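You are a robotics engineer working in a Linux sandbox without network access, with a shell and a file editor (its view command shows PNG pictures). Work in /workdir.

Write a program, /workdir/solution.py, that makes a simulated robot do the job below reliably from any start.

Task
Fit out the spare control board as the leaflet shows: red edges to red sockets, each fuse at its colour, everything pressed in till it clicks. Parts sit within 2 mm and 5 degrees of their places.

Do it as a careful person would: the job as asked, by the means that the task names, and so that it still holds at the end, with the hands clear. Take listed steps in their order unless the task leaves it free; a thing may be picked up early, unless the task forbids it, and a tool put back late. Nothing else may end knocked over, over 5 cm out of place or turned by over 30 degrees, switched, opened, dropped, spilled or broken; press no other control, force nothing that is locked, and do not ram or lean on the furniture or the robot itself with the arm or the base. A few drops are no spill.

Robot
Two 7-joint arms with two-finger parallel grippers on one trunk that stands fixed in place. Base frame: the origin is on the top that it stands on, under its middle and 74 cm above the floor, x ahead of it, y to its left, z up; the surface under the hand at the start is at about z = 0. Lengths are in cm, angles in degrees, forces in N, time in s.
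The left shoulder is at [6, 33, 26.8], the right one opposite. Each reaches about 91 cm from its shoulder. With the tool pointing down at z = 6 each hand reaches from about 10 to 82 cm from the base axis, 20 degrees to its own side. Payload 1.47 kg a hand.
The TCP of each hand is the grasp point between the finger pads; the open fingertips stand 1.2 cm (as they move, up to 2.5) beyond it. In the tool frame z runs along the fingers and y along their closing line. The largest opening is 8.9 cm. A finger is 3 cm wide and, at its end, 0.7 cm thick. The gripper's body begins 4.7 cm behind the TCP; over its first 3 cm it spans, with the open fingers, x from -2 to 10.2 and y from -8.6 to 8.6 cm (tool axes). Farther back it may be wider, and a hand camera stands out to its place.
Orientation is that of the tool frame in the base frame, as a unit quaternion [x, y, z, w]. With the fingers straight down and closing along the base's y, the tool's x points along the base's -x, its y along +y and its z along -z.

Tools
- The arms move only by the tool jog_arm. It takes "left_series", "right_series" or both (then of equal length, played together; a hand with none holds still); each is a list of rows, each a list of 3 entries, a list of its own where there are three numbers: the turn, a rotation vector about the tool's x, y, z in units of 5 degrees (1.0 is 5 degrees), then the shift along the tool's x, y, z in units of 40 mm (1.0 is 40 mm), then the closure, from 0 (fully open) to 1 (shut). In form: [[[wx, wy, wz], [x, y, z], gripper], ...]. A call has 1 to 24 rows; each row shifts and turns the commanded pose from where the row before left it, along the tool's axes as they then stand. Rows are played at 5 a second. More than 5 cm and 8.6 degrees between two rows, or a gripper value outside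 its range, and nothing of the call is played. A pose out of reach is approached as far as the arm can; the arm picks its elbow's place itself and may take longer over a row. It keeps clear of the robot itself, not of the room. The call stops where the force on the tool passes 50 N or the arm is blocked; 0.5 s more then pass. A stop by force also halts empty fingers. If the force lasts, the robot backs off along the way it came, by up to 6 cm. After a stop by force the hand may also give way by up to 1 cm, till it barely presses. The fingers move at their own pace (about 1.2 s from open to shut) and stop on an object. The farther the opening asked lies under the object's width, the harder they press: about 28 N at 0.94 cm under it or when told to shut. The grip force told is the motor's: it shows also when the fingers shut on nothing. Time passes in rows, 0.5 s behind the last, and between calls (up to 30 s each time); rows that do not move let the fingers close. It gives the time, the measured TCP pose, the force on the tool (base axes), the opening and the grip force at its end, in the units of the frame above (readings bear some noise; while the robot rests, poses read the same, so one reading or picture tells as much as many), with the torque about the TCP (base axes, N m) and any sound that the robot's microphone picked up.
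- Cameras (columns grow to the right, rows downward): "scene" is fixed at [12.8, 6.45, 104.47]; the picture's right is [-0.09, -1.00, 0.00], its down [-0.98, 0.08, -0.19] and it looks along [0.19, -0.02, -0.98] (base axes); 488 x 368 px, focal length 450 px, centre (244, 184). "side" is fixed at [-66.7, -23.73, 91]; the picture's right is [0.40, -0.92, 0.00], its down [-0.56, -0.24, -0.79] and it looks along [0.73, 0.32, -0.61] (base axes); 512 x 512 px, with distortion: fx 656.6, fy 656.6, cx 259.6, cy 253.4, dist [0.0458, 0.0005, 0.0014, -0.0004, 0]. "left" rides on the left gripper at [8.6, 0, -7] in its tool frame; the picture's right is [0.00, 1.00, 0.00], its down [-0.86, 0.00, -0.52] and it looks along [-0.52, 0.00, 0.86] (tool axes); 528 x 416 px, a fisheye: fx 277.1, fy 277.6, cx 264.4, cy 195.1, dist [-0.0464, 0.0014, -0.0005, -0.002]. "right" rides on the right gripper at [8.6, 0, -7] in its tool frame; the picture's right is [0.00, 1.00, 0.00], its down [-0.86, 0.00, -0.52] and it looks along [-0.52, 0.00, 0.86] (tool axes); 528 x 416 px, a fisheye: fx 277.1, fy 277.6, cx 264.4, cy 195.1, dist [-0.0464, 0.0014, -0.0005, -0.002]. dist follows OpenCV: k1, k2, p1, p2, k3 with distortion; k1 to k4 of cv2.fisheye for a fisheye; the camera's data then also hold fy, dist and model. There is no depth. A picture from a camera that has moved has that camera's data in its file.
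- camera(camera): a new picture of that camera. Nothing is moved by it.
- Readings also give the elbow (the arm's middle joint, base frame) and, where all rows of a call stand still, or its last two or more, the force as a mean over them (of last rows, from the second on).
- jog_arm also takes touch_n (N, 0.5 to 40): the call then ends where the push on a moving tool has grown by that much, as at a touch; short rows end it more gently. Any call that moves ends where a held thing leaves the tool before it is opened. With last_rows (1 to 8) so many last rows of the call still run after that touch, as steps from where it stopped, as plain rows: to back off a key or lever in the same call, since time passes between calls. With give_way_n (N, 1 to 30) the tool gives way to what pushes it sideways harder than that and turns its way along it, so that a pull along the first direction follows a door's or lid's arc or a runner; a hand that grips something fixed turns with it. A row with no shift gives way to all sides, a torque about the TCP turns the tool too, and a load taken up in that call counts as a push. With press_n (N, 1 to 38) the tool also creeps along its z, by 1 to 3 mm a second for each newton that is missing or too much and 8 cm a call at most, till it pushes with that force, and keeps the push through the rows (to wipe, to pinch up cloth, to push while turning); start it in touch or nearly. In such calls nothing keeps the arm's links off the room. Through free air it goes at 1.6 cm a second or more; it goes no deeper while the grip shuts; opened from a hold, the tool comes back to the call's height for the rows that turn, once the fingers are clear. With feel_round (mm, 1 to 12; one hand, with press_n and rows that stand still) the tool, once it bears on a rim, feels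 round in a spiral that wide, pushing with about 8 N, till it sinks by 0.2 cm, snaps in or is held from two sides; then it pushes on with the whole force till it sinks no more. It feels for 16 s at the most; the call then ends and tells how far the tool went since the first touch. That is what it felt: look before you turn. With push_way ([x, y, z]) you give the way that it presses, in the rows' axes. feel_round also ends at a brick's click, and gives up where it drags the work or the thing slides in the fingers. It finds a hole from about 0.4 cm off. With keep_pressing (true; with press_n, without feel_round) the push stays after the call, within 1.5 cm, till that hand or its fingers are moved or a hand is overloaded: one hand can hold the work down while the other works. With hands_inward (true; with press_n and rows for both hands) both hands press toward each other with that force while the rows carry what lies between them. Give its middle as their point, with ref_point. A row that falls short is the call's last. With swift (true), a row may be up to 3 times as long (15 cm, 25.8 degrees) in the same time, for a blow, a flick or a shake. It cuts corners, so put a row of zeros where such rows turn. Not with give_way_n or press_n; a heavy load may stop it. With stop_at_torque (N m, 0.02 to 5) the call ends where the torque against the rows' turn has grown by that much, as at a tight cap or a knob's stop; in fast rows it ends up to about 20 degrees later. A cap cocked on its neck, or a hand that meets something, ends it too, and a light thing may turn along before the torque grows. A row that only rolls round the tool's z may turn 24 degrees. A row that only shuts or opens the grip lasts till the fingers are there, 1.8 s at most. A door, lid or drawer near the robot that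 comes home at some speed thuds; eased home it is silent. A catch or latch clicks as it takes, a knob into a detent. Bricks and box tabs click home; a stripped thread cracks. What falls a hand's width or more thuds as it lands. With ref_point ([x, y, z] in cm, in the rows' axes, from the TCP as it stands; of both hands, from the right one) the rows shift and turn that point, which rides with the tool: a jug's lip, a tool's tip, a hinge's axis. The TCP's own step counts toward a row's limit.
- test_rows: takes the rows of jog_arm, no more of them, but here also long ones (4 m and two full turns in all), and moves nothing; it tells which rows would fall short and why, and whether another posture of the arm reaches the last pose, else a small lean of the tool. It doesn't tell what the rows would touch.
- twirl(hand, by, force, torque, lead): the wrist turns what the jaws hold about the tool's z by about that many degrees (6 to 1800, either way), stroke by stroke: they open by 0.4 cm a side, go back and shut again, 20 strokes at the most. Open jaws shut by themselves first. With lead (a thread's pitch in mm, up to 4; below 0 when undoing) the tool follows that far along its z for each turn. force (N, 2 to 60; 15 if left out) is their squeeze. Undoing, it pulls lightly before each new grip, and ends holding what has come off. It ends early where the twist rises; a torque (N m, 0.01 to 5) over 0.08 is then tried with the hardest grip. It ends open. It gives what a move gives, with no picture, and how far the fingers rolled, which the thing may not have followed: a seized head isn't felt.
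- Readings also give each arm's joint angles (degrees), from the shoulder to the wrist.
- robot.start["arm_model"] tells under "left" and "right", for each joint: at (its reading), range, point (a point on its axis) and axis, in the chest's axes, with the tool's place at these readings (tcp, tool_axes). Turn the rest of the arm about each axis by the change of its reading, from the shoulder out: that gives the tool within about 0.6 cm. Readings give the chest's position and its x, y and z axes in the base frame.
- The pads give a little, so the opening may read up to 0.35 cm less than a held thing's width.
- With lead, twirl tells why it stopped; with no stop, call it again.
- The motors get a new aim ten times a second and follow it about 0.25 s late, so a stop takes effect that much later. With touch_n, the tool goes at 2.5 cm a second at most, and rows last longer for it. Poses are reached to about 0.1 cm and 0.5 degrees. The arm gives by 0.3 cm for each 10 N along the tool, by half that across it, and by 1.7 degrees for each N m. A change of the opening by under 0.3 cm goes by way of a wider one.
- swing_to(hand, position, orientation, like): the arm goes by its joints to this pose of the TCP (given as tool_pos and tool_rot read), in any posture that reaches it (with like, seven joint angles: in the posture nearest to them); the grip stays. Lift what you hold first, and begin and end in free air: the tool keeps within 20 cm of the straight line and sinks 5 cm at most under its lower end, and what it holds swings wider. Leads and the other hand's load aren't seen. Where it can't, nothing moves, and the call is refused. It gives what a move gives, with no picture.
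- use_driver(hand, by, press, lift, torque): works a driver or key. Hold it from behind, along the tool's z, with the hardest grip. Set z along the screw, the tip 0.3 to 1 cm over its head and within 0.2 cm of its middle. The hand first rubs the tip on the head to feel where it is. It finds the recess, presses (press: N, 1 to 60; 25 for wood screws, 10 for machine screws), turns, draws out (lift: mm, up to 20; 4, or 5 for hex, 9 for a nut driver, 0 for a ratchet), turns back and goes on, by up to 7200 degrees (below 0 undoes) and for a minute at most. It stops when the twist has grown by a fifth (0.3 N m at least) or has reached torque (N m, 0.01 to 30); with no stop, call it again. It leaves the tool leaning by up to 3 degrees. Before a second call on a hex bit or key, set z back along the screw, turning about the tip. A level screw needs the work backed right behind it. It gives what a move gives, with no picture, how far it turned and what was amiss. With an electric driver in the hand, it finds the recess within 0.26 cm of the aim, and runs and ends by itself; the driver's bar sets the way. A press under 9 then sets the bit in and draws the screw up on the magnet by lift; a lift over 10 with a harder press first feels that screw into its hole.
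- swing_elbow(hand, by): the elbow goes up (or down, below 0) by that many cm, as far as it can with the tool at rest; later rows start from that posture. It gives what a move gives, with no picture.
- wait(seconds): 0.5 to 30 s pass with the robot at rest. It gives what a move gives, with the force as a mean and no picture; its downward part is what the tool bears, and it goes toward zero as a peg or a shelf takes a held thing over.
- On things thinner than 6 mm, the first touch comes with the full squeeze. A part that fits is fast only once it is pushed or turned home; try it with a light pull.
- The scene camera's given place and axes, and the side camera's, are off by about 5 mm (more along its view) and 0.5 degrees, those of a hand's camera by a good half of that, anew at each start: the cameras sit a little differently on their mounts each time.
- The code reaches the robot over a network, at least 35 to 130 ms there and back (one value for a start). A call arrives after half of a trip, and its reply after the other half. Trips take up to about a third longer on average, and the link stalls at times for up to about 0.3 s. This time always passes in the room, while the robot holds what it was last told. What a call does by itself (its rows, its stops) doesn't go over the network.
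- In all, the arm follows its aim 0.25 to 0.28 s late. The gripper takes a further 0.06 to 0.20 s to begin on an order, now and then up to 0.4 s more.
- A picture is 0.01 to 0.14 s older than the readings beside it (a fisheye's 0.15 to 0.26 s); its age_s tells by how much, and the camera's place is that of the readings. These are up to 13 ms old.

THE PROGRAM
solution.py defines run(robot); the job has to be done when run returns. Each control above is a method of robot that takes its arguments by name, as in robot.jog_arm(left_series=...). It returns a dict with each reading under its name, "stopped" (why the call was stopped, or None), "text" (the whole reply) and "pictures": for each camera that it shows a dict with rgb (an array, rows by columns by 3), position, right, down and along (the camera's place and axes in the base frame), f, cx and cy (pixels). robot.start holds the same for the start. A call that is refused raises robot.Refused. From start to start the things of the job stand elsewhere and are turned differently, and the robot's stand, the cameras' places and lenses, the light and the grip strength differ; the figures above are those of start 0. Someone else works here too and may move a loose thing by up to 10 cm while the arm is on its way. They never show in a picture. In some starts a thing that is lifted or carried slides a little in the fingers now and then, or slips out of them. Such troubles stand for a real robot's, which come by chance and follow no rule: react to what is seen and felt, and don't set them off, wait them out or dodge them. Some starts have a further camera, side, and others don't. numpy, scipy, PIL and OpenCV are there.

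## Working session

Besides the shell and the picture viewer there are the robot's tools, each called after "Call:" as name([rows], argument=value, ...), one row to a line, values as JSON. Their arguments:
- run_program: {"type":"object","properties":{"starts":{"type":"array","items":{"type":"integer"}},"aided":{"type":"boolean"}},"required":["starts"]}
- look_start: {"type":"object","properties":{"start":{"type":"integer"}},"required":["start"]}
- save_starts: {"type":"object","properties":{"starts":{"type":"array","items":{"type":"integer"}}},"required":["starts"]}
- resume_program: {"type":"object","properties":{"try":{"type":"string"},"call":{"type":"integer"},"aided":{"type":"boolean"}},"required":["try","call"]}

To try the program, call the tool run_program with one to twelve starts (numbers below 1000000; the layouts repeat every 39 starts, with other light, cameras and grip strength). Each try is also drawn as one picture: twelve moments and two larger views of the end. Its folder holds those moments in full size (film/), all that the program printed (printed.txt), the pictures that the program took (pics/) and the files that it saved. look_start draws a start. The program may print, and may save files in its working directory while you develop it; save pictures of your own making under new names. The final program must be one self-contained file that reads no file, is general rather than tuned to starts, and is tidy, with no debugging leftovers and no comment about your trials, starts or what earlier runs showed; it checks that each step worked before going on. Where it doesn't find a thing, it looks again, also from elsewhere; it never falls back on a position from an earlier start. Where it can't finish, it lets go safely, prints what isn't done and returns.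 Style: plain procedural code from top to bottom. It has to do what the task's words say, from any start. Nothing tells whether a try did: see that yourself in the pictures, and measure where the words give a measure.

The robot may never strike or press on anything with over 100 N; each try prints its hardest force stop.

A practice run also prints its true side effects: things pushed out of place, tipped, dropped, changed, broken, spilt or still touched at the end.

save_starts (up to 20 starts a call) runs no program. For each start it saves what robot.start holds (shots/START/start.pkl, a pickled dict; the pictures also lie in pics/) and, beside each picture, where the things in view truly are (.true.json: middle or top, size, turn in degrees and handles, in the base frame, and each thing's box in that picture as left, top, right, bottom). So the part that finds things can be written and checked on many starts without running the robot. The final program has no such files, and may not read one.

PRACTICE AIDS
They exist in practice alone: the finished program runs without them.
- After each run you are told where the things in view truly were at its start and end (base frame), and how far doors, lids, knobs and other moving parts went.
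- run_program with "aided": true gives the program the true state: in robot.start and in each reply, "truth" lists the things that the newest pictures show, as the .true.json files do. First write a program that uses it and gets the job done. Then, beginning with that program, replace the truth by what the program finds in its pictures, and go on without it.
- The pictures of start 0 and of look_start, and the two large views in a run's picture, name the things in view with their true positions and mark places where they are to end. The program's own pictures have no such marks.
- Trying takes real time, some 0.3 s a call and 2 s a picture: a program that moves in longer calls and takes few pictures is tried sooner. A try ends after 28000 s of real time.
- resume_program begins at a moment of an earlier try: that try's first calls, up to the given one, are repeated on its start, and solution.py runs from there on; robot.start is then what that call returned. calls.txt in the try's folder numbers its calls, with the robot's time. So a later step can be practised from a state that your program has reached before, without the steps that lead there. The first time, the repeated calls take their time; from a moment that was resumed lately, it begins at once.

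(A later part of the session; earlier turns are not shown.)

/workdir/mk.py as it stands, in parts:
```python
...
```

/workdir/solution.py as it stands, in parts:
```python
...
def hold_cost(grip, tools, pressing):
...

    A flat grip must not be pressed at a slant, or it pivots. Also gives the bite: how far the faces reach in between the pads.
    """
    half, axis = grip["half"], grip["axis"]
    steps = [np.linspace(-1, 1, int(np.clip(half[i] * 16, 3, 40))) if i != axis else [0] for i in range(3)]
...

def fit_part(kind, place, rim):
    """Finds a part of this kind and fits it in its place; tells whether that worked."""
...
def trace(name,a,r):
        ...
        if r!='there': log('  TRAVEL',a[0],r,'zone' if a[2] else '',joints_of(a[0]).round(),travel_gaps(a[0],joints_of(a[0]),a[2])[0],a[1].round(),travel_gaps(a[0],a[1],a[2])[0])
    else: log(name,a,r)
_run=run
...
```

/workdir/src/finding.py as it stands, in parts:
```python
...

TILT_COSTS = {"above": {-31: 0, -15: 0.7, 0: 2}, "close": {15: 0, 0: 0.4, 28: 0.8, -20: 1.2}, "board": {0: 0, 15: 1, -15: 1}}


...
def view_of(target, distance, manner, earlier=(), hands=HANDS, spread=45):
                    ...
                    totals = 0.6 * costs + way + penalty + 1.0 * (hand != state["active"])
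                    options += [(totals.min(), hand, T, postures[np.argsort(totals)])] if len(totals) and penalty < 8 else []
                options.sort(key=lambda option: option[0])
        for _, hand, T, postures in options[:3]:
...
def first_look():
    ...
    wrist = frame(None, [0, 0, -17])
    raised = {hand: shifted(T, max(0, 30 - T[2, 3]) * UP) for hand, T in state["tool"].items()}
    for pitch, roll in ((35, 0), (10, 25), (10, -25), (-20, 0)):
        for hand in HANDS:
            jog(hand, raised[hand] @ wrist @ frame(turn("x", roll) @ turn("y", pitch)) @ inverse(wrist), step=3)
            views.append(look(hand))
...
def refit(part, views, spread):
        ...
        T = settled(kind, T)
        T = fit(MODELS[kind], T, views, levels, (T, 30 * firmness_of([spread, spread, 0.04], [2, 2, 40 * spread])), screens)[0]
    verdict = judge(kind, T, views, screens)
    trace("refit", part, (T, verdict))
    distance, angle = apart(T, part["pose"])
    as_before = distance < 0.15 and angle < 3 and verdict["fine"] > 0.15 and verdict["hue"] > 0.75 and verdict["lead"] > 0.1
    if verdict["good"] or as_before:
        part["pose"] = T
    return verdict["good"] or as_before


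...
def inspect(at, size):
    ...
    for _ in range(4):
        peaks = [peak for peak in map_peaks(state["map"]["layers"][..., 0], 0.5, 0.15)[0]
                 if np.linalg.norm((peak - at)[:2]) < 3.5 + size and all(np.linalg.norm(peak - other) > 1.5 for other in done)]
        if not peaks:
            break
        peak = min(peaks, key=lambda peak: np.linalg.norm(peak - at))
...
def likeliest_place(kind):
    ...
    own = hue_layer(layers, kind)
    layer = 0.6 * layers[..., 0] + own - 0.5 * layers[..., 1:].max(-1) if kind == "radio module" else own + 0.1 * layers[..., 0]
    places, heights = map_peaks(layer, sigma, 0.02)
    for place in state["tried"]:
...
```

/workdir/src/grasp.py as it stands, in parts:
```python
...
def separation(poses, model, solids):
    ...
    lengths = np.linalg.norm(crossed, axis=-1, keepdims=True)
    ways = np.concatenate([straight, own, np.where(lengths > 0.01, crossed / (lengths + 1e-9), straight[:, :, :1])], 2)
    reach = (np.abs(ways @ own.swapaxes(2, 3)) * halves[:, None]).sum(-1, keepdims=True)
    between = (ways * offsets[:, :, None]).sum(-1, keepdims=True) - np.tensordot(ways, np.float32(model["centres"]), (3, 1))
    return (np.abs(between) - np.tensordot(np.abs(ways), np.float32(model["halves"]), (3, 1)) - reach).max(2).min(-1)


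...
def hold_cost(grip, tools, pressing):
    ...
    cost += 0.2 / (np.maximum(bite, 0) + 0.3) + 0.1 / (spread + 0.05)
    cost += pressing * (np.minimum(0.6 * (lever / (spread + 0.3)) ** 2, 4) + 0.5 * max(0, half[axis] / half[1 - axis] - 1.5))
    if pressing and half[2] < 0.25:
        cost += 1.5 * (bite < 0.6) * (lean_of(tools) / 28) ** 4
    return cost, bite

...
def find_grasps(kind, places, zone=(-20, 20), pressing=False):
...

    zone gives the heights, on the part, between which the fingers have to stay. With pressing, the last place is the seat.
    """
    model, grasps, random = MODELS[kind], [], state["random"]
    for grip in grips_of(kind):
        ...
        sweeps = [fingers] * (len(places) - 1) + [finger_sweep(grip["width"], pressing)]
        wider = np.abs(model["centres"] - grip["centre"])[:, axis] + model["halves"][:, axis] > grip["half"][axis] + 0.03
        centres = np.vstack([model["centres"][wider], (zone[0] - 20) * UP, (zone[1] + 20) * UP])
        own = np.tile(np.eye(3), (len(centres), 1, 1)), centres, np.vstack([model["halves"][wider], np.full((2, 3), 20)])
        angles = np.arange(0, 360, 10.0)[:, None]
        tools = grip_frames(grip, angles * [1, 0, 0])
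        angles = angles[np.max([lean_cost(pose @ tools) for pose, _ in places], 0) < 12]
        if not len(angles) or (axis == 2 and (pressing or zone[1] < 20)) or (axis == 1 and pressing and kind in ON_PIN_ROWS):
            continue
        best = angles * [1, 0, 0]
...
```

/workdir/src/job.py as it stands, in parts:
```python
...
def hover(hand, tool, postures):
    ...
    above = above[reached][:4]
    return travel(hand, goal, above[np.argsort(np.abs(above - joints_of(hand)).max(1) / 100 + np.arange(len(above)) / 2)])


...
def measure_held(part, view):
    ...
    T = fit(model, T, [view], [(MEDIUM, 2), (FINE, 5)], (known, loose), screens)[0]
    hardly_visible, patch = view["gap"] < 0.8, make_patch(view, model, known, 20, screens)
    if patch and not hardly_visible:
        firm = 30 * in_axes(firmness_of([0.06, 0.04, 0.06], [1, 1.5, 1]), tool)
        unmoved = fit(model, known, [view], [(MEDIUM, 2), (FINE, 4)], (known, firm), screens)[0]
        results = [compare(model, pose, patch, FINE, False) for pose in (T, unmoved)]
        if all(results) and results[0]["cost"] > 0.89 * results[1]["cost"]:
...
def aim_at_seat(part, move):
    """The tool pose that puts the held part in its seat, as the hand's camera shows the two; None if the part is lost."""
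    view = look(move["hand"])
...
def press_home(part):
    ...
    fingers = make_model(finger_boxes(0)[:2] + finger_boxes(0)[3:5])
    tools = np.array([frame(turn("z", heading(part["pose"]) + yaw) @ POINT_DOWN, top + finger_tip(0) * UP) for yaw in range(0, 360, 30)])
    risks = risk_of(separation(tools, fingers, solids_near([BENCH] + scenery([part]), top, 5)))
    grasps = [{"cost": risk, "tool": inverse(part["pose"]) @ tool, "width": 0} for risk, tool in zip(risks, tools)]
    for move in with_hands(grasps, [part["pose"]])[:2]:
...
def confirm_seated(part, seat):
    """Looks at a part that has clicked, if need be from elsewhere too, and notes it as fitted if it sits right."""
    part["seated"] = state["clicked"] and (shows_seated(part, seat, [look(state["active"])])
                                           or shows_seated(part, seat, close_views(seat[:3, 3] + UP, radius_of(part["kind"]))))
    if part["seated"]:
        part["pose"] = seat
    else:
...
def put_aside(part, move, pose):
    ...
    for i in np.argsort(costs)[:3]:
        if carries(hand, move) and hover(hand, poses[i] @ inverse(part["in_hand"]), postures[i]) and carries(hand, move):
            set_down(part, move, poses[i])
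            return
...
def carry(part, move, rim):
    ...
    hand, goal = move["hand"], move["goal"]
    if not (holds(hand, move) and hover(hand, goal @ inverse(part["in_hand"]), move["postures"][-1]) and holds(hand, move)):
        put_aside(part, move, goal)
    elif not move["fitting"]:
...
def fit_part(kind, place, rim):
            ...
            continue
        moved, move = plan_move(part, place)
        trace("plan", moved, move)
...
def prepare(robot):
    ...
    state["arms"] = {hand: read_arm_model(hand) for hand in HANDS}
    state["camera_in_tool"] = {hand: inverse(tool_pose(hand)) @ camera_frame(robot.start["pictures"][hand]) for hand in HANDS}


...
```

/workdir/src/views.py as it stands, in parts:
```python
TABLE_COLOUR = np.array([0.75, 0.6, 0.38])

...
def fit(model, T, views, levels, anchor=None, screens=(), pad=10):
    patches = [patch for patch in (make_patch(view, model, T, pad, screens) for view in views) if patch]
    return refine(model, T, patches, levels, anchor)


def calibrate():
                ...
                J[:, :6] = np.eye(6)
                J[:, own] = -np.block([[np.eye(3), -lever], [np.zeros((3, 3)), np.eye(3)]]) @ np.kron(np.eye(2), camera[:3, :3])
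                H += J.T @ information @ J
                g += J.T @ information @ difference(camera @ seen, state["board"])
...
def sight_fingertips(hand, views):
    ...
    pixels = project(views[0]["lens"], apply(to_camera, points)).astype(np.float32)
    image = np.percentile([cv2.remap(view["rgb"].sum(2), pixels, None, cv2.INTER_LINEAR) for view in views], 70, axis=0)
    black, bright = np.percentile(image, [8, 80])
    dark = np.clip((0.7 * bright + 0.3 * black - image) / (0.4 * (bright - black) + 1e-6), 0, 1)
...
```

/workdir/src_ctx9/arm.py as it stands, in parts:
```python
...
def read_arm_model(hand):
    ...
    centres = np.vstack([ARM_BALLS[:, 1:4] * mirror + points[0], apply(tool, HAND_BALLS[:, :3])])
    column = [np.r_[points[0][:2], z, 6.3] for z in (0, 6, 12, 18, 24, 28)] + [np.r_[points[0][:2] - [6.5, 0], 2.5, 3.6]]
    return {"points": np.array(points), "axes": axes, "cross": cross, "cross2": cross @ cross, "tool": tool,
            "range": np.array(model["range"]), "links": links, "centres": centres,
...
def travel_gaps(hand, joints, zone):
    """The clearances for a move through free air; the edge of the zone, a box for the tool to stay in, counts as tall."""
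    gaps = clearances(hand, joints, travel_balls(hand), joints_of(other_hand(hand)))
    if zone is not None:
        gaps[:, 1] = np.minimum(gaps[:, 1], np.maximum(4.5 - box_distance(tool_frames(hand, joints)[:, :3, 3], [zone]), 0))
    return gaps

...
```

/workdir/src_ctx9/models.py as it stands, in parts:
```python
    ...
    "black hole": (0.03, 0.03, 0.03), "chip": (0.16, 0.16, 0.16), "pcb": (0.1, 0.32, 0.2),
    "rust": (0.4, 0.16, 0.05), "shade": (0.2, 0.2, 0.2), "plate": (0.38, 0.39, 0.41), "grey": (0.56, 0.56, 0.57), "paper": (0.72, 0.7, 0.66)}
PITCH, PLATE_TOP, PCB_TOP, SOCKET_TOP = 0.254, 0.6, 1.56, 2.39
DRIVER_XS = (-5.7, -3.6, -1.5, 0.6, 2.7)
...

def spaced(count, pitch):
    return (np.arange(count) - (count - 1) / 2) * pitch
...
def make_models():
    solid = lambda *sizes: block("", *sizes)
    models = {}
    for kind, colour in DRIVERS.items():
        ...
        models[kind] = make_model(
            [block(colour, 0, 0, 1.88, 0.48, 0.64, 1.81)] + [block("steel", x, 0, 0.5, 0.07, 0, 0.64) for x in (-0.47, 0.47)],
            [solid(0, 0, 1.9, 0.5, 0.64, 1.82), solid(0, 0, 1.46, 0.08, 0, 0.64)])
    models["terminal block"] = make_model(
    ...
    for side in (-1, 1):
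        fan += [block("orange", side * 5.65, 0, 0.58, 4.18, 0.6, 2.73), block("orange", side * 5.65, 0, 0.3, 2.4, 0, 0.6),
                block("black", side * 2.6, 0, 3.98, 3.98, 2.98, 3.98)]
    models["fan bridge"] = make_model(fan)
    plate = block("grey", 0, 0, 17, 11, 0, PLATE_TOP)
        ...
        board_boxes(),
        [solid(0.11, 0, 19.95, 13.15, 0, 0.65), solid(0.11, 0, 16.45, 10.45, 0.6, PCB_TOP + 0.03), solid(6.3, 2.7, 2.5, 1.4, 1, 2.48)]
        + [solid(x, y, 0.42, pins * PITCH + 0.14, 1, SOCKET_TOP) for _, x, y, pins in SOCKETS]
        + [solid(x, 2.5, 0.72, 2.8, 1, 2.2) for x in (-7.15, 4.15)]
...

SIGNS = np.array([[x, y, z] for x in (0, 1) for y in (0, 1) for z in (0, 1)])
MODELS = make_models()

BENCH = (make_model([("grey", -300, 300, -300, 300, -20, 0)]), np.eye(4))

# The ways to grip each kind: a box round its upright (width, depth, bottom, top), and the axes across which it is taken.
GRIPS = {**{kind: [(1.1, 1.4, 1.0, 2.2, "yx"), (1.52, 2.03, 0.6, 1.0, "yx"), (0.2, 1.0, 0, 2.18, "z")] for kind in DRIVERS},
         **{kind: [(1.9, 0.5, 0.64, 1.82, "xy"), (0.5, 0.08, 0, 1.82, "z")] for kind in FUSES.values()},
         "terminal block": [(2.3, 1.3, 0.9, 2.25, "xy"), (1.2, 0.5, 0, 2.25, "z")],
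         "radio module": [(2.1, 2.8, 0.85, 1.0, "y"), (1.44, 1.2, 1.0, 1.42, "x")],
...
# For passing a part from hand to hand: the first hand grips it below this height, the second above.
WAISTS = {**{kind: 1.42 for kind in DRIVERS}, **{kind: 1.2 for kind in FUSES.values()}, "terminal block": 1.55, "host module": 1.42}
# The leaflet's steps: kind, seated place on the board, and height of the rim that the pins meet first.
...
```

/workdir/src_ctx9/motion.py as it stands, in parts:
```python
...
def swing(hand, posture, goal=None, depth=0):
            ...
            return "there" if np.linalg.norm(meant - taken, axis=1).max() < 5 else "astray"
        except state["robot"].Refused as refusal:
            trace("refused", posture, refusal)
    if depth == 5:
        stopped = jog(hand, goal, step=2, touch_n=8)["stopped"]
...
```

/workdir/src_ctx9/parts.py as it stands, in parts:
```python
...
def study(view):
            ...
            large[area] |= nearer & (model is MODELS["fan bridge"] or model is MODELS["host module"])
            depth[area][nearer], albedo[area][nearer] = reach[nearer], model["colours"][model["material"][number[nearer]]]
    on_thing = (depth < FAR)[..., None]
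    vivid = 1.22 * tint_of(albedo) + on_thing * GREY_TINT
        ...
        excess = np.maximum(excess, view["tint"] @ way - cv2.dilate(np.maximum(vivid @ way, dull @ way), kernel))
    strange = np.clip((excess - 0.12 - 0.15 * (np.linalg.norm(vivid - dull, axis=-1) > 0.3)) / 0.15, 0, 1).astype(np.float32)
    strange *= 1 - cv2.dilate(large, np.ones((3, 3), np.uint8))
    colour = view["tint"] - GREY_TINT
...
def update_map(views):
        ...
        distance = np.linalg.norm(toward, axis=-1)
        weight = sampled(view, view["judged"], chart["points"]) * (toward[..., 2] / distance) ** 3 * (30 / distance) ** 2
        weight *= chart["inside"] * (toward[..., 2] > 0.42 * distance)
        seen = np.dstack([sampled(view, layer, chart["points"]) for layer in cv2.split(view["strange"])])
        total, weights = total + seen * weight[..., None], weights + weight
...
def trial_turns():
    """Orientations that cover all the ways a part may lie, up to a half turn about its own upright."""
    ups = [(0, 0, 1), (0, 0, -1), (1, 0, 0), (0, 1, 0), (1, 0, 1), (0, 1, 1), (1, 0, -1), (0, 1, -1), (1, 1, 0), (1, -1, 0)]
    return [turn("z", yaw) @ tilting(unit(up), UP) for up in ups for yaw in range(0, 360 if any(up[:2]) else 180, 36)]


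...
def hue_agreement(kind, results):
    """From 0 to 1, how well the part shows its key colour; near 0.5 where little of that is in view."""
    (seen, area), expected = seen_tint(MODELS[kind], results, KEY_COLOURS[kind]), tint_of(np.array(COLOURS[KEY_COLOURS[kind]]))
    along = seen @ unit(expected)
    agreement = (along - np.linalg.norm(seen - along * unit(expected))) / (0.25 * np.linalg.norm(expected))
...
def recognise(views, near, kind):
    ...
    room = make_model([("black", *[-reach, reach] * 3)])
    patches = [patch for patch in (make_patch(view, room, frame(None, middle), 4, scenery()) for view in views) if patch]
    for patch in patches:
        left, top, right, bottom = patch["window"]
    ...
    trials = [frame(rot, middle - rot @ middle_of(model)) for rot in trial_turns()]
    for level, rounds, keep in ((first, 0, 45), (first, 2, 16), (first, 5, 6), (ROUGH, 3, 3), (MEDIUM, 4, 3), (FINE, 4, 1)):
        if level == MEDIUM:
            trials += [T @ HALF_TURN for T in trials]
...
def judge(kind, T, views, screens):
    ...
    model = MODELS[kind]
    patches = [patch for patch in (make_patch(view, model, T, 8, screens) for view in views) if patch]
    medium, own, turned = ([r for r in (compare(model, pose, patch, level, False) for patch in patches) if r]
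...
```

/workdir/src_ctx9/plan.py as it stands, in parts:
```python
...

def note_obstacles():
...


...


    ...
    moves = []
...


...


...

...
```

```bash
cd /workdir; cat > tmp/e41.py <<'EOF'
exec(open('/workdir/tmp/ed.py').read())
open('/workdir/src/head.py','w').write('''"""Fits out the spare control board: five drivers, three fuses, terminal block, radio, host module and fan bridge.

The hands' cameras find the board, the leaflet and the loose parts by fitting box models to their pictures.
Each part is picked up, turned over if need be (from hand to hand, or by way of the bench), lined up over its
socket, pressed in till it clicks, and looked at once more. Lengths are in cm and angles in degrees.
"""

import time

import cv2
import numpy as np
from scipy.ndimage import gaussian_filter
from scipy.spatial.transform import Rotation

# All that is known of the robot and the things round it.
state = {}
''')
# models
sub('models','''"shade": (0.2, 0.2, 0.2), "plate": (0.38, 0.39, 0.41), "grey": (0.56, 0.56, 0.57), "paper": (0.72, 0.7, 0.66)}''','''"shade": (0.2, 0.2, 0.2), "plate": (0.38, 0.39, 0.41),
    "grey": (0.56, 0.56, 0.57), "paper": (0.72, 0.7, 0.66)}''')
sub('models','''            [block(colour, 0, 0, 1.88, 0.48, 0.64, 1.81)] + [block(''','''            [block(colour, 0, 0, 1.88, 0.48, 0.64, 1.81)]
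            + [block(''')
sub('models','''4.18, 0.6, 2.73), block("orange", side * 5.65, 0, 0.3, 2.4, 0, 0.6),
                block("black"''','''4.18, 0.6, 2.73),
                block("orange", side * 5.65, 0, 0.3, 2.4, 0, 0.6),
                block("black"''')
sub('models','''PCB_TOP + 0.03), solid(6.3, 2.7, 2.5, 1.4, 1, 2.48)]''','''PCB_TOP + 0.03),
         solid(6.3, 2.7, 2.5, 1.4, 1, 2.48)]''')
sub('models','''# The ways to grip each kind: a box round its upright (width, depth, bottom, top), and the axes across which it is taken.
GRIPS = {**{kind: [(1.1, 1.4, 1.0, 2.2, "yx"), (1.52, 2.03, 0.6, 1.0, "yx"), (0.2, 1.0, 0, 2.18, "z")] for kind in DRIVERS},''','''# The ways to grip each kind: a box round its upright (width, depth, bottom, top), and the axes across which to take it.
GRIPS = {**{kind: [(1.1, 1.4, 1.0, 2.2, "yx"), (1.52, 2.03, 0.6, 1.0, "yx"), (0.2, 1.0, 0, 2.18, "z")]
            for kind in DRIVERS},''')
sub('models','''for kind in FUSES.values()}, "terminal block": 1.55''','''for kind in FUSES.values()},
          "terminal block": 1.55''')
sub('models','''    solid = lambda *sizes: block("", *sizes)
''','')
sub('models','''def spaced(''','''def solid(*sizes):
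    return block("", *sizes)


def spaced(''')
sub('models','''SIGNS = np.array([[x, y, z] for x in (0, 1) for y in (0, 1) for z in (0, 1)])
MODELS = make_models()

''','''MODELS = make_models()
''')
sub('models','''PITCH, PLATE_TOP''','''SIGNS = np.array([[x, y, z] for x in (0, 1) for y in (0, 1) for z in (0, 1)])
PITCH, PLATE_TOP''')
# arm
sub('arm','''    column = [np.r_[points[0][:2], z, 6.3] for z in (0, 6, 12, 18, 24, 28)] + [np.r_[points[0][:2] - [6.5, 0], 2.5, 3.6]]
''','''    foot = points[0][:2]
    column = [np.r_[foot, z, 6.3] for z in (0, 6, 12, 18, 24, 28)] + [np.r_[foot - [6.5, 0], 2.5, 3.6]]
''')
sub('arm','''    """The clearances for a move through free air; the edge of the zone, a box for the tool to stay in, counts as tall."""''','''    """Clearances for a move through free air; the edge of the zone, a box for the tool to stay in, counts as tall."""''')
sub('arm','''        gaps[:, 1] = np.minimum(gaps[:, 1], np.maximum(4.5 - box_distance(tool_frames(hand, joints)[:, :3, 3], [zone]), 0))
''','''        outside = box_distance(tool_frames(hand, joints)[:, :3, 3], [zone])
        gaps[:, 1] = np.minimum(gaps[:, 1], np.maximum(4.5 - outside, 0))
''')
# motion
sub('motion','''        except state["robot"].Refused as refusal:
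            trace("refused", posture, refusal)
''','''        except state["robot"].Refused:
            trace("refused", posture, "")
            pass
''')
# vision
sub('vision','''    result = {"cost": float(misfit.sum() + odd_colours), "plain": float(plain.sum()), "contrast": float(plain[own].sum()),
              "gain": float((plain - misfit)[own].sum() - odd_colours), "area": float(materials.sum()),
              "tints": materials.T ** 2 @ np.c_[tint_of(image).reshape(-1, 2), np.ones(len(own))] / scale ** 2,
              "colours": colours.reshape(-1, 3), "groups": groups, "residual": residual, "cover": cover,
              "behind": behind, "weight": weight, "mask": mask}
''','''    result = {"cost": float(misfit.sum() + odd_colours), "plain": float(plain.sum()),
              "contrast": float(plain[own].sum()), "gain": float((plain - misfit)[own].sum() - odd_colours),
              "tints": materials.T ** 2 @ np.c_[tint_of(image).reshape(-1, 2), np.ones(len(own))] / scale ** 2}
''')
sub('vision','''    result["J"] = J
''','')
sub('vision','''    shrink = lambda a: cv2.resize(a.astype(np.float32), (width, height), interpolation=cv2.INTER_AREA)
''','''
    def shrink(layers):
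        return cv2.resize(layers.astype(np.float32), (width, height), interpolation=cv2.INTER_AREA)

''')
# views
sub('views','''                J[:, own] = -np.block([[np.eye(3), -lever], [np.zeros((3, 3)), np.eye(3)]]) @ np.kron(np.eye(2), camera[:3, :3])
''','''                carried = np.block([[np.eye(3), -lever], [np.zeros((3, 3)), np.eye(3)]])
                J[:, own] = -carried @ np.kron(np.eye(2), camera[:3, :3])
''')
sub('views','''TABLE_COLOUR = np''','''# ---------------------------------------------------------------- taking pictures and calibrating the cameras

TABLE_COLOUR = np''')
sub('views','''    image = np.percentile([cv2.remap(view["rgb"].sum(2), pixels, None, cv2.INTER_LINEAR) for view in views], 70, axis=0)
''','''    images = [cv2.remap(view["rgb"].sum(2), pixels, None, cv2.INTER_LINEAR) for view in views]
    image = np.percentile(images, 70, axis=0)
''')
# search
sub('search','''    fits = sorted((fit_flat(MODELS["board"], T @ frame(turn("z", yaw)), views) for yaw in (0, 180)), key=lambda f: -f[1])
''','''    fits = [fit_flat(MODELS["board"], T @ frame(turn("z", yaw)), views) for yaw in (0, 180)]
    fits.sort(key=lambda found: -found[1])
''')
sub('search','''    layers = [(near_tint(view, PAPER_TINT, 0.17) - near_tint(view, BENCH_TINT, 0.2)) * open_view(view) for view in views]
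''','''    layers = [(near_tint(view, PAPER_TINT, 0.17) - near_tint(view, BENCH_TINT, 0.2)) * open_view(view)
              for view in views]
''')
sub('search','key=lambda f: f[2]','key=lambda found: found[2]')
# parts
sub('parts','''            depth[area][nearer], albedo[area][nearer] = reach[nearer], model["colours"][model["material"][number[nearer]]]
''','''            depth[area][nearer] = reach[nearer]
            albedo[area][nearer] = model["colours"][model["material"][number[nearer]]]
''')
sub('parts','''    strange = np.clip((excess - 0.12 - 0.15 * (np.linalg.norm(vivid - dull, axis=-1) > 0.3)) / 0.15, 0, 1).astype(np.float32)
''','''    allowed = 0.12 + 0.15 * (np.linalg.norm(vivid - dull, axis=-1) > 0.3)
    strange = np.clip((excess - allowed) / 0.15, 0, 1).astype(np.float32)
''')
sub('parts','''        weight = sampled(view, view["judged"], chart["points"]) * (toward[..., 2] / distance) ** 3 * (30 / distance) ** 2
        weight *= chart["inside"] * (toward[..., 2] > 0.42 * distance)
''','''        steepness = toward[..., 2] / distance
        weight = sampled(view, view["judged"], chart["points"]) * steepness ** 3 * (30 / distance) ** 2
        weight *= chart["inside"] * (steepness > 0.42)
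''')
sub('parts','''    ups = [(0, 0, 1), (0, 0, -1), (1, 0, 0), (0, 1, 0), (1, 0, 1), (0, 1, 1), (1, 0, -1), (0, 1, -1), (1, 1, 0), (1, -1, 0)]
''','''    ups = [(0, 0, 1), (0, 0, -1), (1, 0, 0), (0, 1, 0), (1, 0, 1),
           (0, 1, 1), (1, 0, -1), (0, 1, -1), (1, 1, 0), (1, -1, 0)]
''')
sub('parts','''    (seen, area), expected = seen_tint(MODELS[kind], results, KEY_COLOURS[kind]), tint_of(np.array(COLOURS[KEY_COLOURS[kind]]))
''','''    seen, area = seen_tint(MODELS[kind], results, KEY_COLOURS[kind])
    expected = tint_of(np.array(COLOURS[KEY_COLOURS[kind]]))
''')
sub('parts','''    patches = [patch for patch in (make_patch(view, room, frame(None, middle), 4, scenery()) for view in views) if patch]
''','''    patches = make_patches(views, room, frame(None, middle), 4, scenery())
''')
sub('parts','''    for level, rounds, keep in ((first, 0, 45), (first, 2, 16), (first, 5, 6), (ROUGH, 3, 3), (MEDIUM, 4, 3), (FINE, 4, 1)):
''','''    stages = (first, 0, 45), (first, 2, 16), (first, 5, 6), (ROUGH, 3, 3), (MEDIUM, 4, 3), (FINE, 4, 1)
    for level, rounds, keep in stages:
''')
sub('parts','''    patches = [patch for patch in (make_patch(view, model, T, 8, screens) for view in views) if patch]
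''','''    patches = make_patches(views, model, T, 8, screens)
''')
sub('parts','''"hue": hue_agreement(kind, own), "gain": sum(r["gain"] for r in medium),
               "lead"''','''"hue": hue_agreement(kind, own),
               "gain": sum(r["gain"] for r in medium), "lead"''')
redef('vision','make_patch','''
def make_patches(views, model, T, pad, screens=()):
    """The pieces of the views round a model, with the (model, pose) pairs that may hide some of it."""
    windows = [window_round(view, apply(T, bounding_corners(model)), pad) for view in views]
    return [{"view": view, "window": window, "screens": list(screens) + view["fingers"], "layers": {}}
            for view, window in zip(views, windows) if window is not None]
''')
sub('views','''    patches = [patch for patch in (make_patch(view, model, T, pad, screens) for view in views) if patch]
    return refine(model, T, patches, levels, anchor)
''','''    return refine(model, T, make_patches(views, model, T, pad, screens), levels, anchor)
''')
sub('job','''    hardly_visible, patch = view["gap"] < 0.8, make_patch(view, model, known, 20, screens)
    if patch and not hardly_visible:''','''    hardly_visible, patches = view["gap"] < 0.8, make_patches([view], model, known, 20, screens)
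    if patches and not hardly_visible:''')
sub('job','compare(model, pose, patch, FINE, False) for pose in (T, unmoved)','compare(model, pose, patches[0], FINE, False) for pose in (T, unmoved)')
# grasp
sub('grasp','''    ways = np.concatenate([straight, own, np.where(lengths > 0.01, crossed / (lengths + 1e-9), straight[:, :, :1])], 2)
''','''    ways = np.concatenate([straight, own, np.where(lengths > 0.01, crossed / (lengths + 1e-9), straight[:, :, :1])], 2)
''')
sub('grasp','''    between = (ways * offsets[:, :, None]).sum(-1, keepdims=True) - np.tensordot(ways, np.float32(model["centres"]), (3, 1))
''','''    between = (ways * offsets[:, :, None]).sum(-1, keepdims=True)
    between = between - np.tensordot(ways, np.float32(model["centres"]), (3, 1))
''')
sub('grasp','''    cost += pressing * (np.minimum(0.6 * (lever / (spread + 0.3)) ** 2, 4) + 0.5 * max(0, half[axis] / half[1 - axis] - 1.5))
    if pressing and half[2] < 0.25:
        cost += 1.5 * (bite < 0.6) * (lean_of(tools) / 28) ** 4
''','''    if pressing:
        cost += np.minimum(0.6 * (lever / (spread + 0.3)) ** 2, 4) + 0.5 * max(0, half[axis] / half[1 - axis] - 1.5)
        cost += 1.5 * (half[2] < 0.25) * (bite < 0.6) * (lean_of(tools) / 28) ** 4
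''')
sub('grasp','''    zone gives the heights, on the part, between which the fingers have to stay. With pressing, the last place is the seat.
''','''    zone gives the heights, on the part, between which the fingers have to stay.
    With pressing, the last place is the seat.
''')
sub('grasp','''        wider = np.abs(model["centres"] - grip["centre"])[:, axis] + model["halves"][:, axis] > grip["half"][axis] + 0.03
''','''        wider = (np.abs(model["centres"] - grip["centre"]) + model["halves"] - grip["half"])[:, axis] > 0.03
''')
sub('grasp','''        own = np.tile(np.eye(3), (len(centres), 1, 1)), centres, np.vstack([model["halves"][wider], np.full((2, 3), 20)])
''','''        halves = np.vstack([model["halves"][wider], np.full((2, 3), 20)])
        own = np.tile(np.eye(3), (len(centres), 1, 1)), centres, halves
''')
sub('grasp','''        if not len(angles) or (axis == 2 and (pressing or zone[1] < 20)) or (axis == 1 and pressing and kind in ON_PIN_ROWS):
''','''        unfit = (axis == 2 and (pressing or zone[1] < 20)) or (axis == 1 and pressing and kind in ON_PIN_ROWS)
        if unfit or not len(angles):
''')
# plan
sub('plan','''    state["low boxes"] = [(T @ frame(None, middle_of(model)), np.subtract(*model["bounds"][::-1]) / 2) for model, T in things]
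''','''    state["low boxes"] = [bounding_box(model, T) for model, T in things]
''')
sub('plan','''def note_obstacles():''','''def bounding_box(model, T):
    lo, hi = model["bounds"]
    return T @ frame(None, (lo + hi) / 2), (hi - lo) / 2


def note_obstacles():''')
sub('plan','''    for model, T in scenery([part]):
        lo, hi = model["bounds"]
        room = np.minimum(room, box_distance(points, [(T @ frame(None, (lo + hi) / 2), (hi - lo) / 2)]))
    room -= radius_of(part["kind"])
    costs = np.maximum(5 - room, 0) / 3 + sum(np.linalg.norm(points - T[:3, 3], axis=-1) for T in (part["pose"], state["board"])) / 80
''','''    room = np.minimum(room, box_distance(points, [bounding_box(model, T) for model, T in scenery([part])]))
    room -= radius_of(part["kind"])
    way = sum(np.linalg.norm(points - T[:3, 3], axis=-1) for T in (part["pose"], state["board"]))
    costs = np.maximum(5 - room, 0) / 3 + way / 80
''')
sub('plan','''    return pose, solids_near([BENCH] + things, apply(pose, middle_of(MODELS[kind])), min(radius_of(kind), 3.5) + 4.5, grow)
''','''    """The pose, with the solids that stand round a part of this kind there."""
    middle = apply(pose, middle_of(MODELS[kind]))
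    return pose, solids_near([BENCH] + things, middle, min(radius_of(kind), 3.5) + 4.5, grow)
''')
sub('plan','''    other, knuckles = state["parking"][other_hand(hand)], [[0, side * (width / 2 + 1.5), -3.5, 2.0] for side in (-1, 1)]
''','''    other = state["parking"][other_hand(hand)]
    knuckles = [[0, side * (width / 2 + 1.5), -3.5, 2.0] for side in (-1, 1)]
''')
sub('plan','''    """The better of those grasps, each with a hand, that an arm can make with the part in all these poses; best first."""''','''    """The better of the grasps, each with a hand, that an arm can make with the part in all these poses; best first."""''')
sub('plan','''                    costs, postures = arm_options(hand, [pose @ option["tool"] for option in options], options[0]["width"])
''','''                    tools = [pose @ option["tool"] for option in options]
                    costs, postures = arm_options(hand, tools, options[0]["width"])
''')
sub('plan','''        move["cost"] += 0.25 * (move["hand"] != state["active"]) + state["random"].uniform(0, 0.01 + 0.5 * state["setbacks"])
''','''        move["cost"] += 0.25 * (move["hand"] != state["active"])
        move["cost"] += state["random"].uniform(0, 0.01 + 0.5 * state["setbacks"])
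''')
sub('plan','''        takers += [dict(move, goal=seat, fitting=True) for move in with_hands(grasps[:10], [seat]) or with_hands(grasps, [seat])]
''','''        found = with_hands(grasps[:10], [seat]) or with_hands(grasps, [seat])
        takers += [dict(move, goal=seat, fitting=True) for move in found]
''')
sub('plan','''            moves.append(dict(give, cost=cost + 0.4 * more + max(0, 3 - room), taker=take, meeting=meeting, meeting_postures=postures))
''','''            moves.append(dict(give, cost=cost + 0.4 * more + max(0, 3 - room), taker=take,
                              meeting=meeting, meeting_postures=postures))
''')
sub('plan','''    """The moves with which a part that rests like this could go on toward its seat, and what that way costs besides."""
    fitting = [move for seat in seat_poses(kind, place)
               for move in with_hands(find_grasps(kind, [rest, place_among(kind, seat, others)], pressing=True), [seat])]
    ways = [(fitting, 0), (with_hands(find_grasps(kind, [rest, place_among(kind, resting_pose(kind, UP), [])])[:1], []), 6)]
''','''    """The moves with which a part that rests like this could go on toward its seat, and what that costs besides."""
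    fitting = []
    for seat in seat_poses(kind, place):
        fitting += with_hands(find_grasps(kind, [rest, place_among(kind, seat, others)], pressing=True), [seat])
    upright = place_among(kind, resting_pose(kind, UP), [])
    ways = [(fitting, 0), (with_hands(find_grasps(kind, [rest, upright])[:1], []), 6)]
''')
redef('plan','plan_move','''
def plan_move(part, place):
    """What to move next, and how: the part itself, or else a loose neighbour that is in its way."""
    note_obstacles()
    for margin in WALL_MARGINS:
        state["wall margin"] = margin
        best = best_move(part, place)
        if best is not None:
            break
    if best is None:
        state["wall margin"] = WALL_MARGINS[0]
    if best is None or (state["setbacks"] > 2 and state["random"].uniform() < 0.5):
        ends, reach = (centre_of(part), apply(state["board"], place)), radius_of(part["kind"]) + 1.5
        for other in loose_parts():
            near = any(len(solids_near([(MODELS[other["kind"]], other["pose"])], end, reach)[0]) for end in ends)
            move = plan_setting_down(other, PLACES[other["kind"]]) if near and other is not part else None
            if move is not None:
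                return other, move
    return part, best
''')
# finding
sub('finding','''TILT_COSTS = {"above": {-31: 0, -15: 0.7, 0: 2}, "close": {15: 0, 0: 0.4, 28: 0.8, -20: 1.2}, "board": {0: 0, 15: 1, -15: 1}}
''','''# For each manner of looking, what the tool's tilts cost.
TILT_COSTS = {"above": {-31: 0, -15: 0.7, 0: 2}, "close": {15: 0, 0: 0.4, 28: 0.8, -20: 1.2},
              "board": {0: 0, 15: 1, -15: 1}}
''')
sub('finding','''                    options += [(totals.min(), hand, T, postures[np.argsort(totals)])] if len(totals) and penalty < 8 else []
''','''                    if len(totals) and penalty < 8:
                        options.append((totals.min(), hand, T, postures[np.argsort(totals)]))
''')
sub('finding','''    raised = {hand: shifted''','''    high = {hand: shifted''')
sub('finding','raised[hand] @ wrist','high[hand] @ wrist')
sub('finding','''        T = fit(MODELS[kind], T, views, levels, (T, 30 * firmness_of([spread, spread, 0.04], [2, 2, 40 * spread])), screens)[0]
''','''        anchor = (T, 30 * firmness_of([spread, spread, 0.04], [2, 2, 40 * spread]))
        T = fit(MODELS[kind], T, views, levels, anchor, screens)[0]
''')
sub('finding','''    as_before = distance < 0.15 and angle < 3 and verdict["fine"] > 0.15 and verdict["hue"] > 0.75 and verdict["lead"] > 0.1
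    if verdict["good"] or as_before:
        part["pose"] = T
    return verdict["good"] or as_before
''','''    likely = verdict["fine"] > 0.15 and verdict["hue"] > 0.75 and verdict["lead"] > 0.1
    there = verdict["good"] or (likely and distance < 0.15 and angle < 3)
    if there:
        part["pose"] = T
    return there
''')
sub('finding','''        peaks = [peak for peak in map_peaks(state["map"]["layers"][..., 0], 0.5, 0.15)[0]
                 if np.linalg.norm((peak - at)[:2]) < 3.5 + size and all(np.linalg.norm(peak - other) > 1.5 for other in done)]
''','''        peaks = [peak for peak in map_peaks(state["map"]["layers"][..., 0], 0.5, 0.15)[0]
                 if np.linalg.norm((peak - at)[:2]) < 3.5 + size
                 and all(np.linalg.norm(peak - other) > 1.5 for other in done)]
''')
sub('finding','''    layer = 0.6 * layers[..., 0] + own - 0.5 * layers[..., 1:].max(-1) if kind == "radio module" else own + 0.1 * layers[..., 0]
''','''    layer = own + (0.6 * layers[..., 0] - 0.5 * layers[..., 1:].max(-1) if kind == "radio module"
                   else 0.1 * layers[..., 0])
''')
# job
sub('job','''    return travel(hand, goal, above[np.argsort(np.abs(above - joints_of(hand)).max(1) / 100 + np.arange(len(above)) / 2)])
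''','''    costs = np.abs(above - joints_of(hand)).max(1) / 100 + np.arange(len(above)) / 2
    return travel(hand, goal, above[np.argsort(costs)])
''')
sub('job','''    """The tool pose that puts the held part in its seat, as the hand's camera shows the two; None if the part is lost."""''','''    """The tool pose that seats the held part, as the hand's camera shows part and board; None if the part is lost."""''')
sub('job','''    tools = np.array([frame(turn("z", heading(part["pose"]) + yaw) @ POINT_DOWN, top + finger_tip(0) * UP) for yaw in range(0, 360, 30)])
''','''    tools = np.array([frame(turn("z", heading(part["pose"]) + yaw) @ POINT_DOWN, top + finger_tip(0) * UP)
                      for yaw in range(0, 360, 30)])
''')
sub('job','''    part["seated"] = state["clicked"] and (shows_seated(part, seat, [look(state["active"])])
                                           or shows_seated(part, seat, close_views(seat[:3, 3] + UP, radius_of(part["kind"]))))
''','''    part["seated"] = state["clicked"] and (
        shows_seated(part, seat, [look(state["active"])])
        or shows_seated(part, seat, close_views(seat[:3, 3] + UP, radius_of(part["kind"]))))
''')
sub('job','''        if carries(hand, move) and hover(hand, poses[i] @ inverse(part["in_hand"]), postures[i]) and carries(hand, move):
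''','''        tool = poses[i] @ inverse(part["in_hand"])
        if carries(hand, move) and hover(hand, tool, postures[i]) and carries(hand, move):
''')
sub('job','''    if not (holds(hand, move) and hover(hand, goal @ inverse(part["in_hand"]), move["postures"][-1]) and holds(hand, move)):
''','''    over_goal = holds(hand, move) and hover(hand, goal @ inverse(part["in_hand"]), move["postures"][-1])
    if not (over_goal and holds(hand, move)):
''')
sub('job','''    state["camera_in_tool"] = {hand: inverse(tool_pose(hand)) @ camera_frame(robot.start["pictures"][hand]) for hand in HANDS}
''','''    pictures = robot.start["pictures"]
    state["camera_in_tool"] = {hand: inverse(tool_pose(hand)) @ camera_frame(pictures[hand]) for hand in HANDS}
''')
EOF
python tmp/e41.py && python tmp/lint.py | tr '\n' ';'; grep -n "make_patch(" -r src/*.py tmp/lab*.py | head
```

```text
grasp 72 127;unused top run;UNDEFINED jog rest;UNDEFINED jog step;UNDEFINED creep touch_n;UNDEFINED creep step;UNDEFINED creep rest;keys once ['press_n', 'rest', 'push_way', '_series', 'red hole'];
```

```bash
cd /workdir; cat > tmp/e42.py <<'EOF'
exec(open('/workdir/tmp/ed.py').read())
sub('grasp','''    A flat grip must not be pressed at a slant, or it pivots. Also gives the bite: how far the faces reach in between the pads.
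''','''    A flat grip must not be pressed at a slant, or it pivots.
    Also gives the bite: how far the faces reach in between the pads.
''')
redef('job','fit_part','''
def advance(part, place, rim):
    """Brings the part one move nearer to its place; tells whether it now sits there."""
    for seat in seat_poses(part["kind"], place):
        if apart(seat, part["pose"])[0] < 1 and near_seat(part, seat) and press_home(part):
            return confirm_seated(part, seat)
    moved, move = plan_move(part, place)
    trace("plan", moved, move)
    if move is None:
        lose(part, centre_of(part))
        return False
    return carry(moved, move, rim)


def empty_hands():
    """Lays down whatever is still held after a mishap."""
    for hand, part in state["held"].items():
        if part is not None:
            back_off(hand)
            put_aside(part, {"hand": hand, "width": state["readings"][hand + "_finger_gap"]}, part["pose"])


def fit_part(kind, place, rim):
    """Finds a part of this kind and fits it in its place; tells whether that worked."""
    for attempt in range(ATTEMPTS):
        state["setbacks"], state["wall margin"] = max(0, attempt - 1), WALL_MARGINS[0]
        try:
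            part = find_part(kind)
            if part is None:
                return False
            if advance(part, place, rim):
                return True
        except (state["robot"].Refused, np.linalg.LinAlgError, ValueError) as mishap:
            trace("mishap", kind, mishap)
            print(f"Trouble with the {kind}: {mishap}")
            empty_hands()
    return False
''')
redef('job','run','''
def look_round():
    """Gets to know the bench, the large parts first since they hide and hinder most; tells whether the board is there."""
    views = first_look()
    if views is None:
        return False
    note_obstacles()
    state["parking"] = {hand: choose_parking(hand) for hand in HANDS}
    survey(views, first_time=True)
    views.clear()
    for kind in ("fan bridge", "host module"):
        find_part(kind)
    check_board()
    return True


def run(robot):
    prepare(robot)
    if not look_round():
        print("The board was not found; nothing is fitted.")
        return
    for number, step in enumerate(STEPS):
        if not fit_part(*step):
            print("Not fitted:", ", ".join(kind for kind, _, _ in STEPS[number:]))
            break
    else:
        print("All parts are fitted.")
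    for hand in HANDS:
        park(hand)
''')
sub('job','''"""Gets to know the bench, the large parts first since they hide and hinder most; tells whether the board is there."""''','''"""Gets to know the bench and the large parts on it; tells whether the board was found."""''')
sub('dev','''    else: log(name,a,r)''','''    elif name=='mishap':
        import traceback; log('MISHAP',traceback.format_exc())
    else: log(name,a,r)''')
EOF
python tmp/e42.py; python - <<'EOF'
s=open('/workdir/tmp/lab.py').read()
s=s.replace("exec(compile(open(f'/workdir/src/{f}.py').read(),f,'exec'))","exec(compile(open(f'/workdir/src/{f}.py').read().replace('    if not slopes:\\n','    result.update(colours=colours.reshape(-1,3),cover=cover,behind=behind,mask=mask,residual=residual)\\n    if not slopes:\\n'),f,'exec'))")
s=s.replace("cv2.setNumThreads(1)\n","cv2.setNumThreads(1)\ndef make_patch(view,model,T,pad,screens=()): return (make_patches([view],model,T,pad,screens) or [None])[0]\n",1)
open('/workdir/tmp/lab.py','w').write(s)
EOF
python tmp/lint.py | tr '\n' ';'; python mk.py final && cp solution.py tmp/final_a.py; python mk.py; K=radio python tmp/p1.py 12 5
```

```text
unused top run;UNDEFINED jog step;UNDEFINED jog rest;UNDEFINED creep touch_n;UNDEFINED creep rest;UNDEFINED creep step;keys once ['red hole', 'push_way', 'rest', '_series', 'press_n'];2515 lines
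2620 lines
start 12
12 radio module 41 [2. 8.] down l 10.7 g1 b0.38 [2.1 0. 0.5] ln -36>5 2s
12 radio module 41 [-36. 14.] FIT l 4.2 g0 b0.28 [0. 0.6 1.1] ln 0>0 0s
start 5
5 radio module 0 [24. 2.] FIT r 5.4 g0 b0.23 [0. 1.1 1.7] ln -25>-25 0s
```

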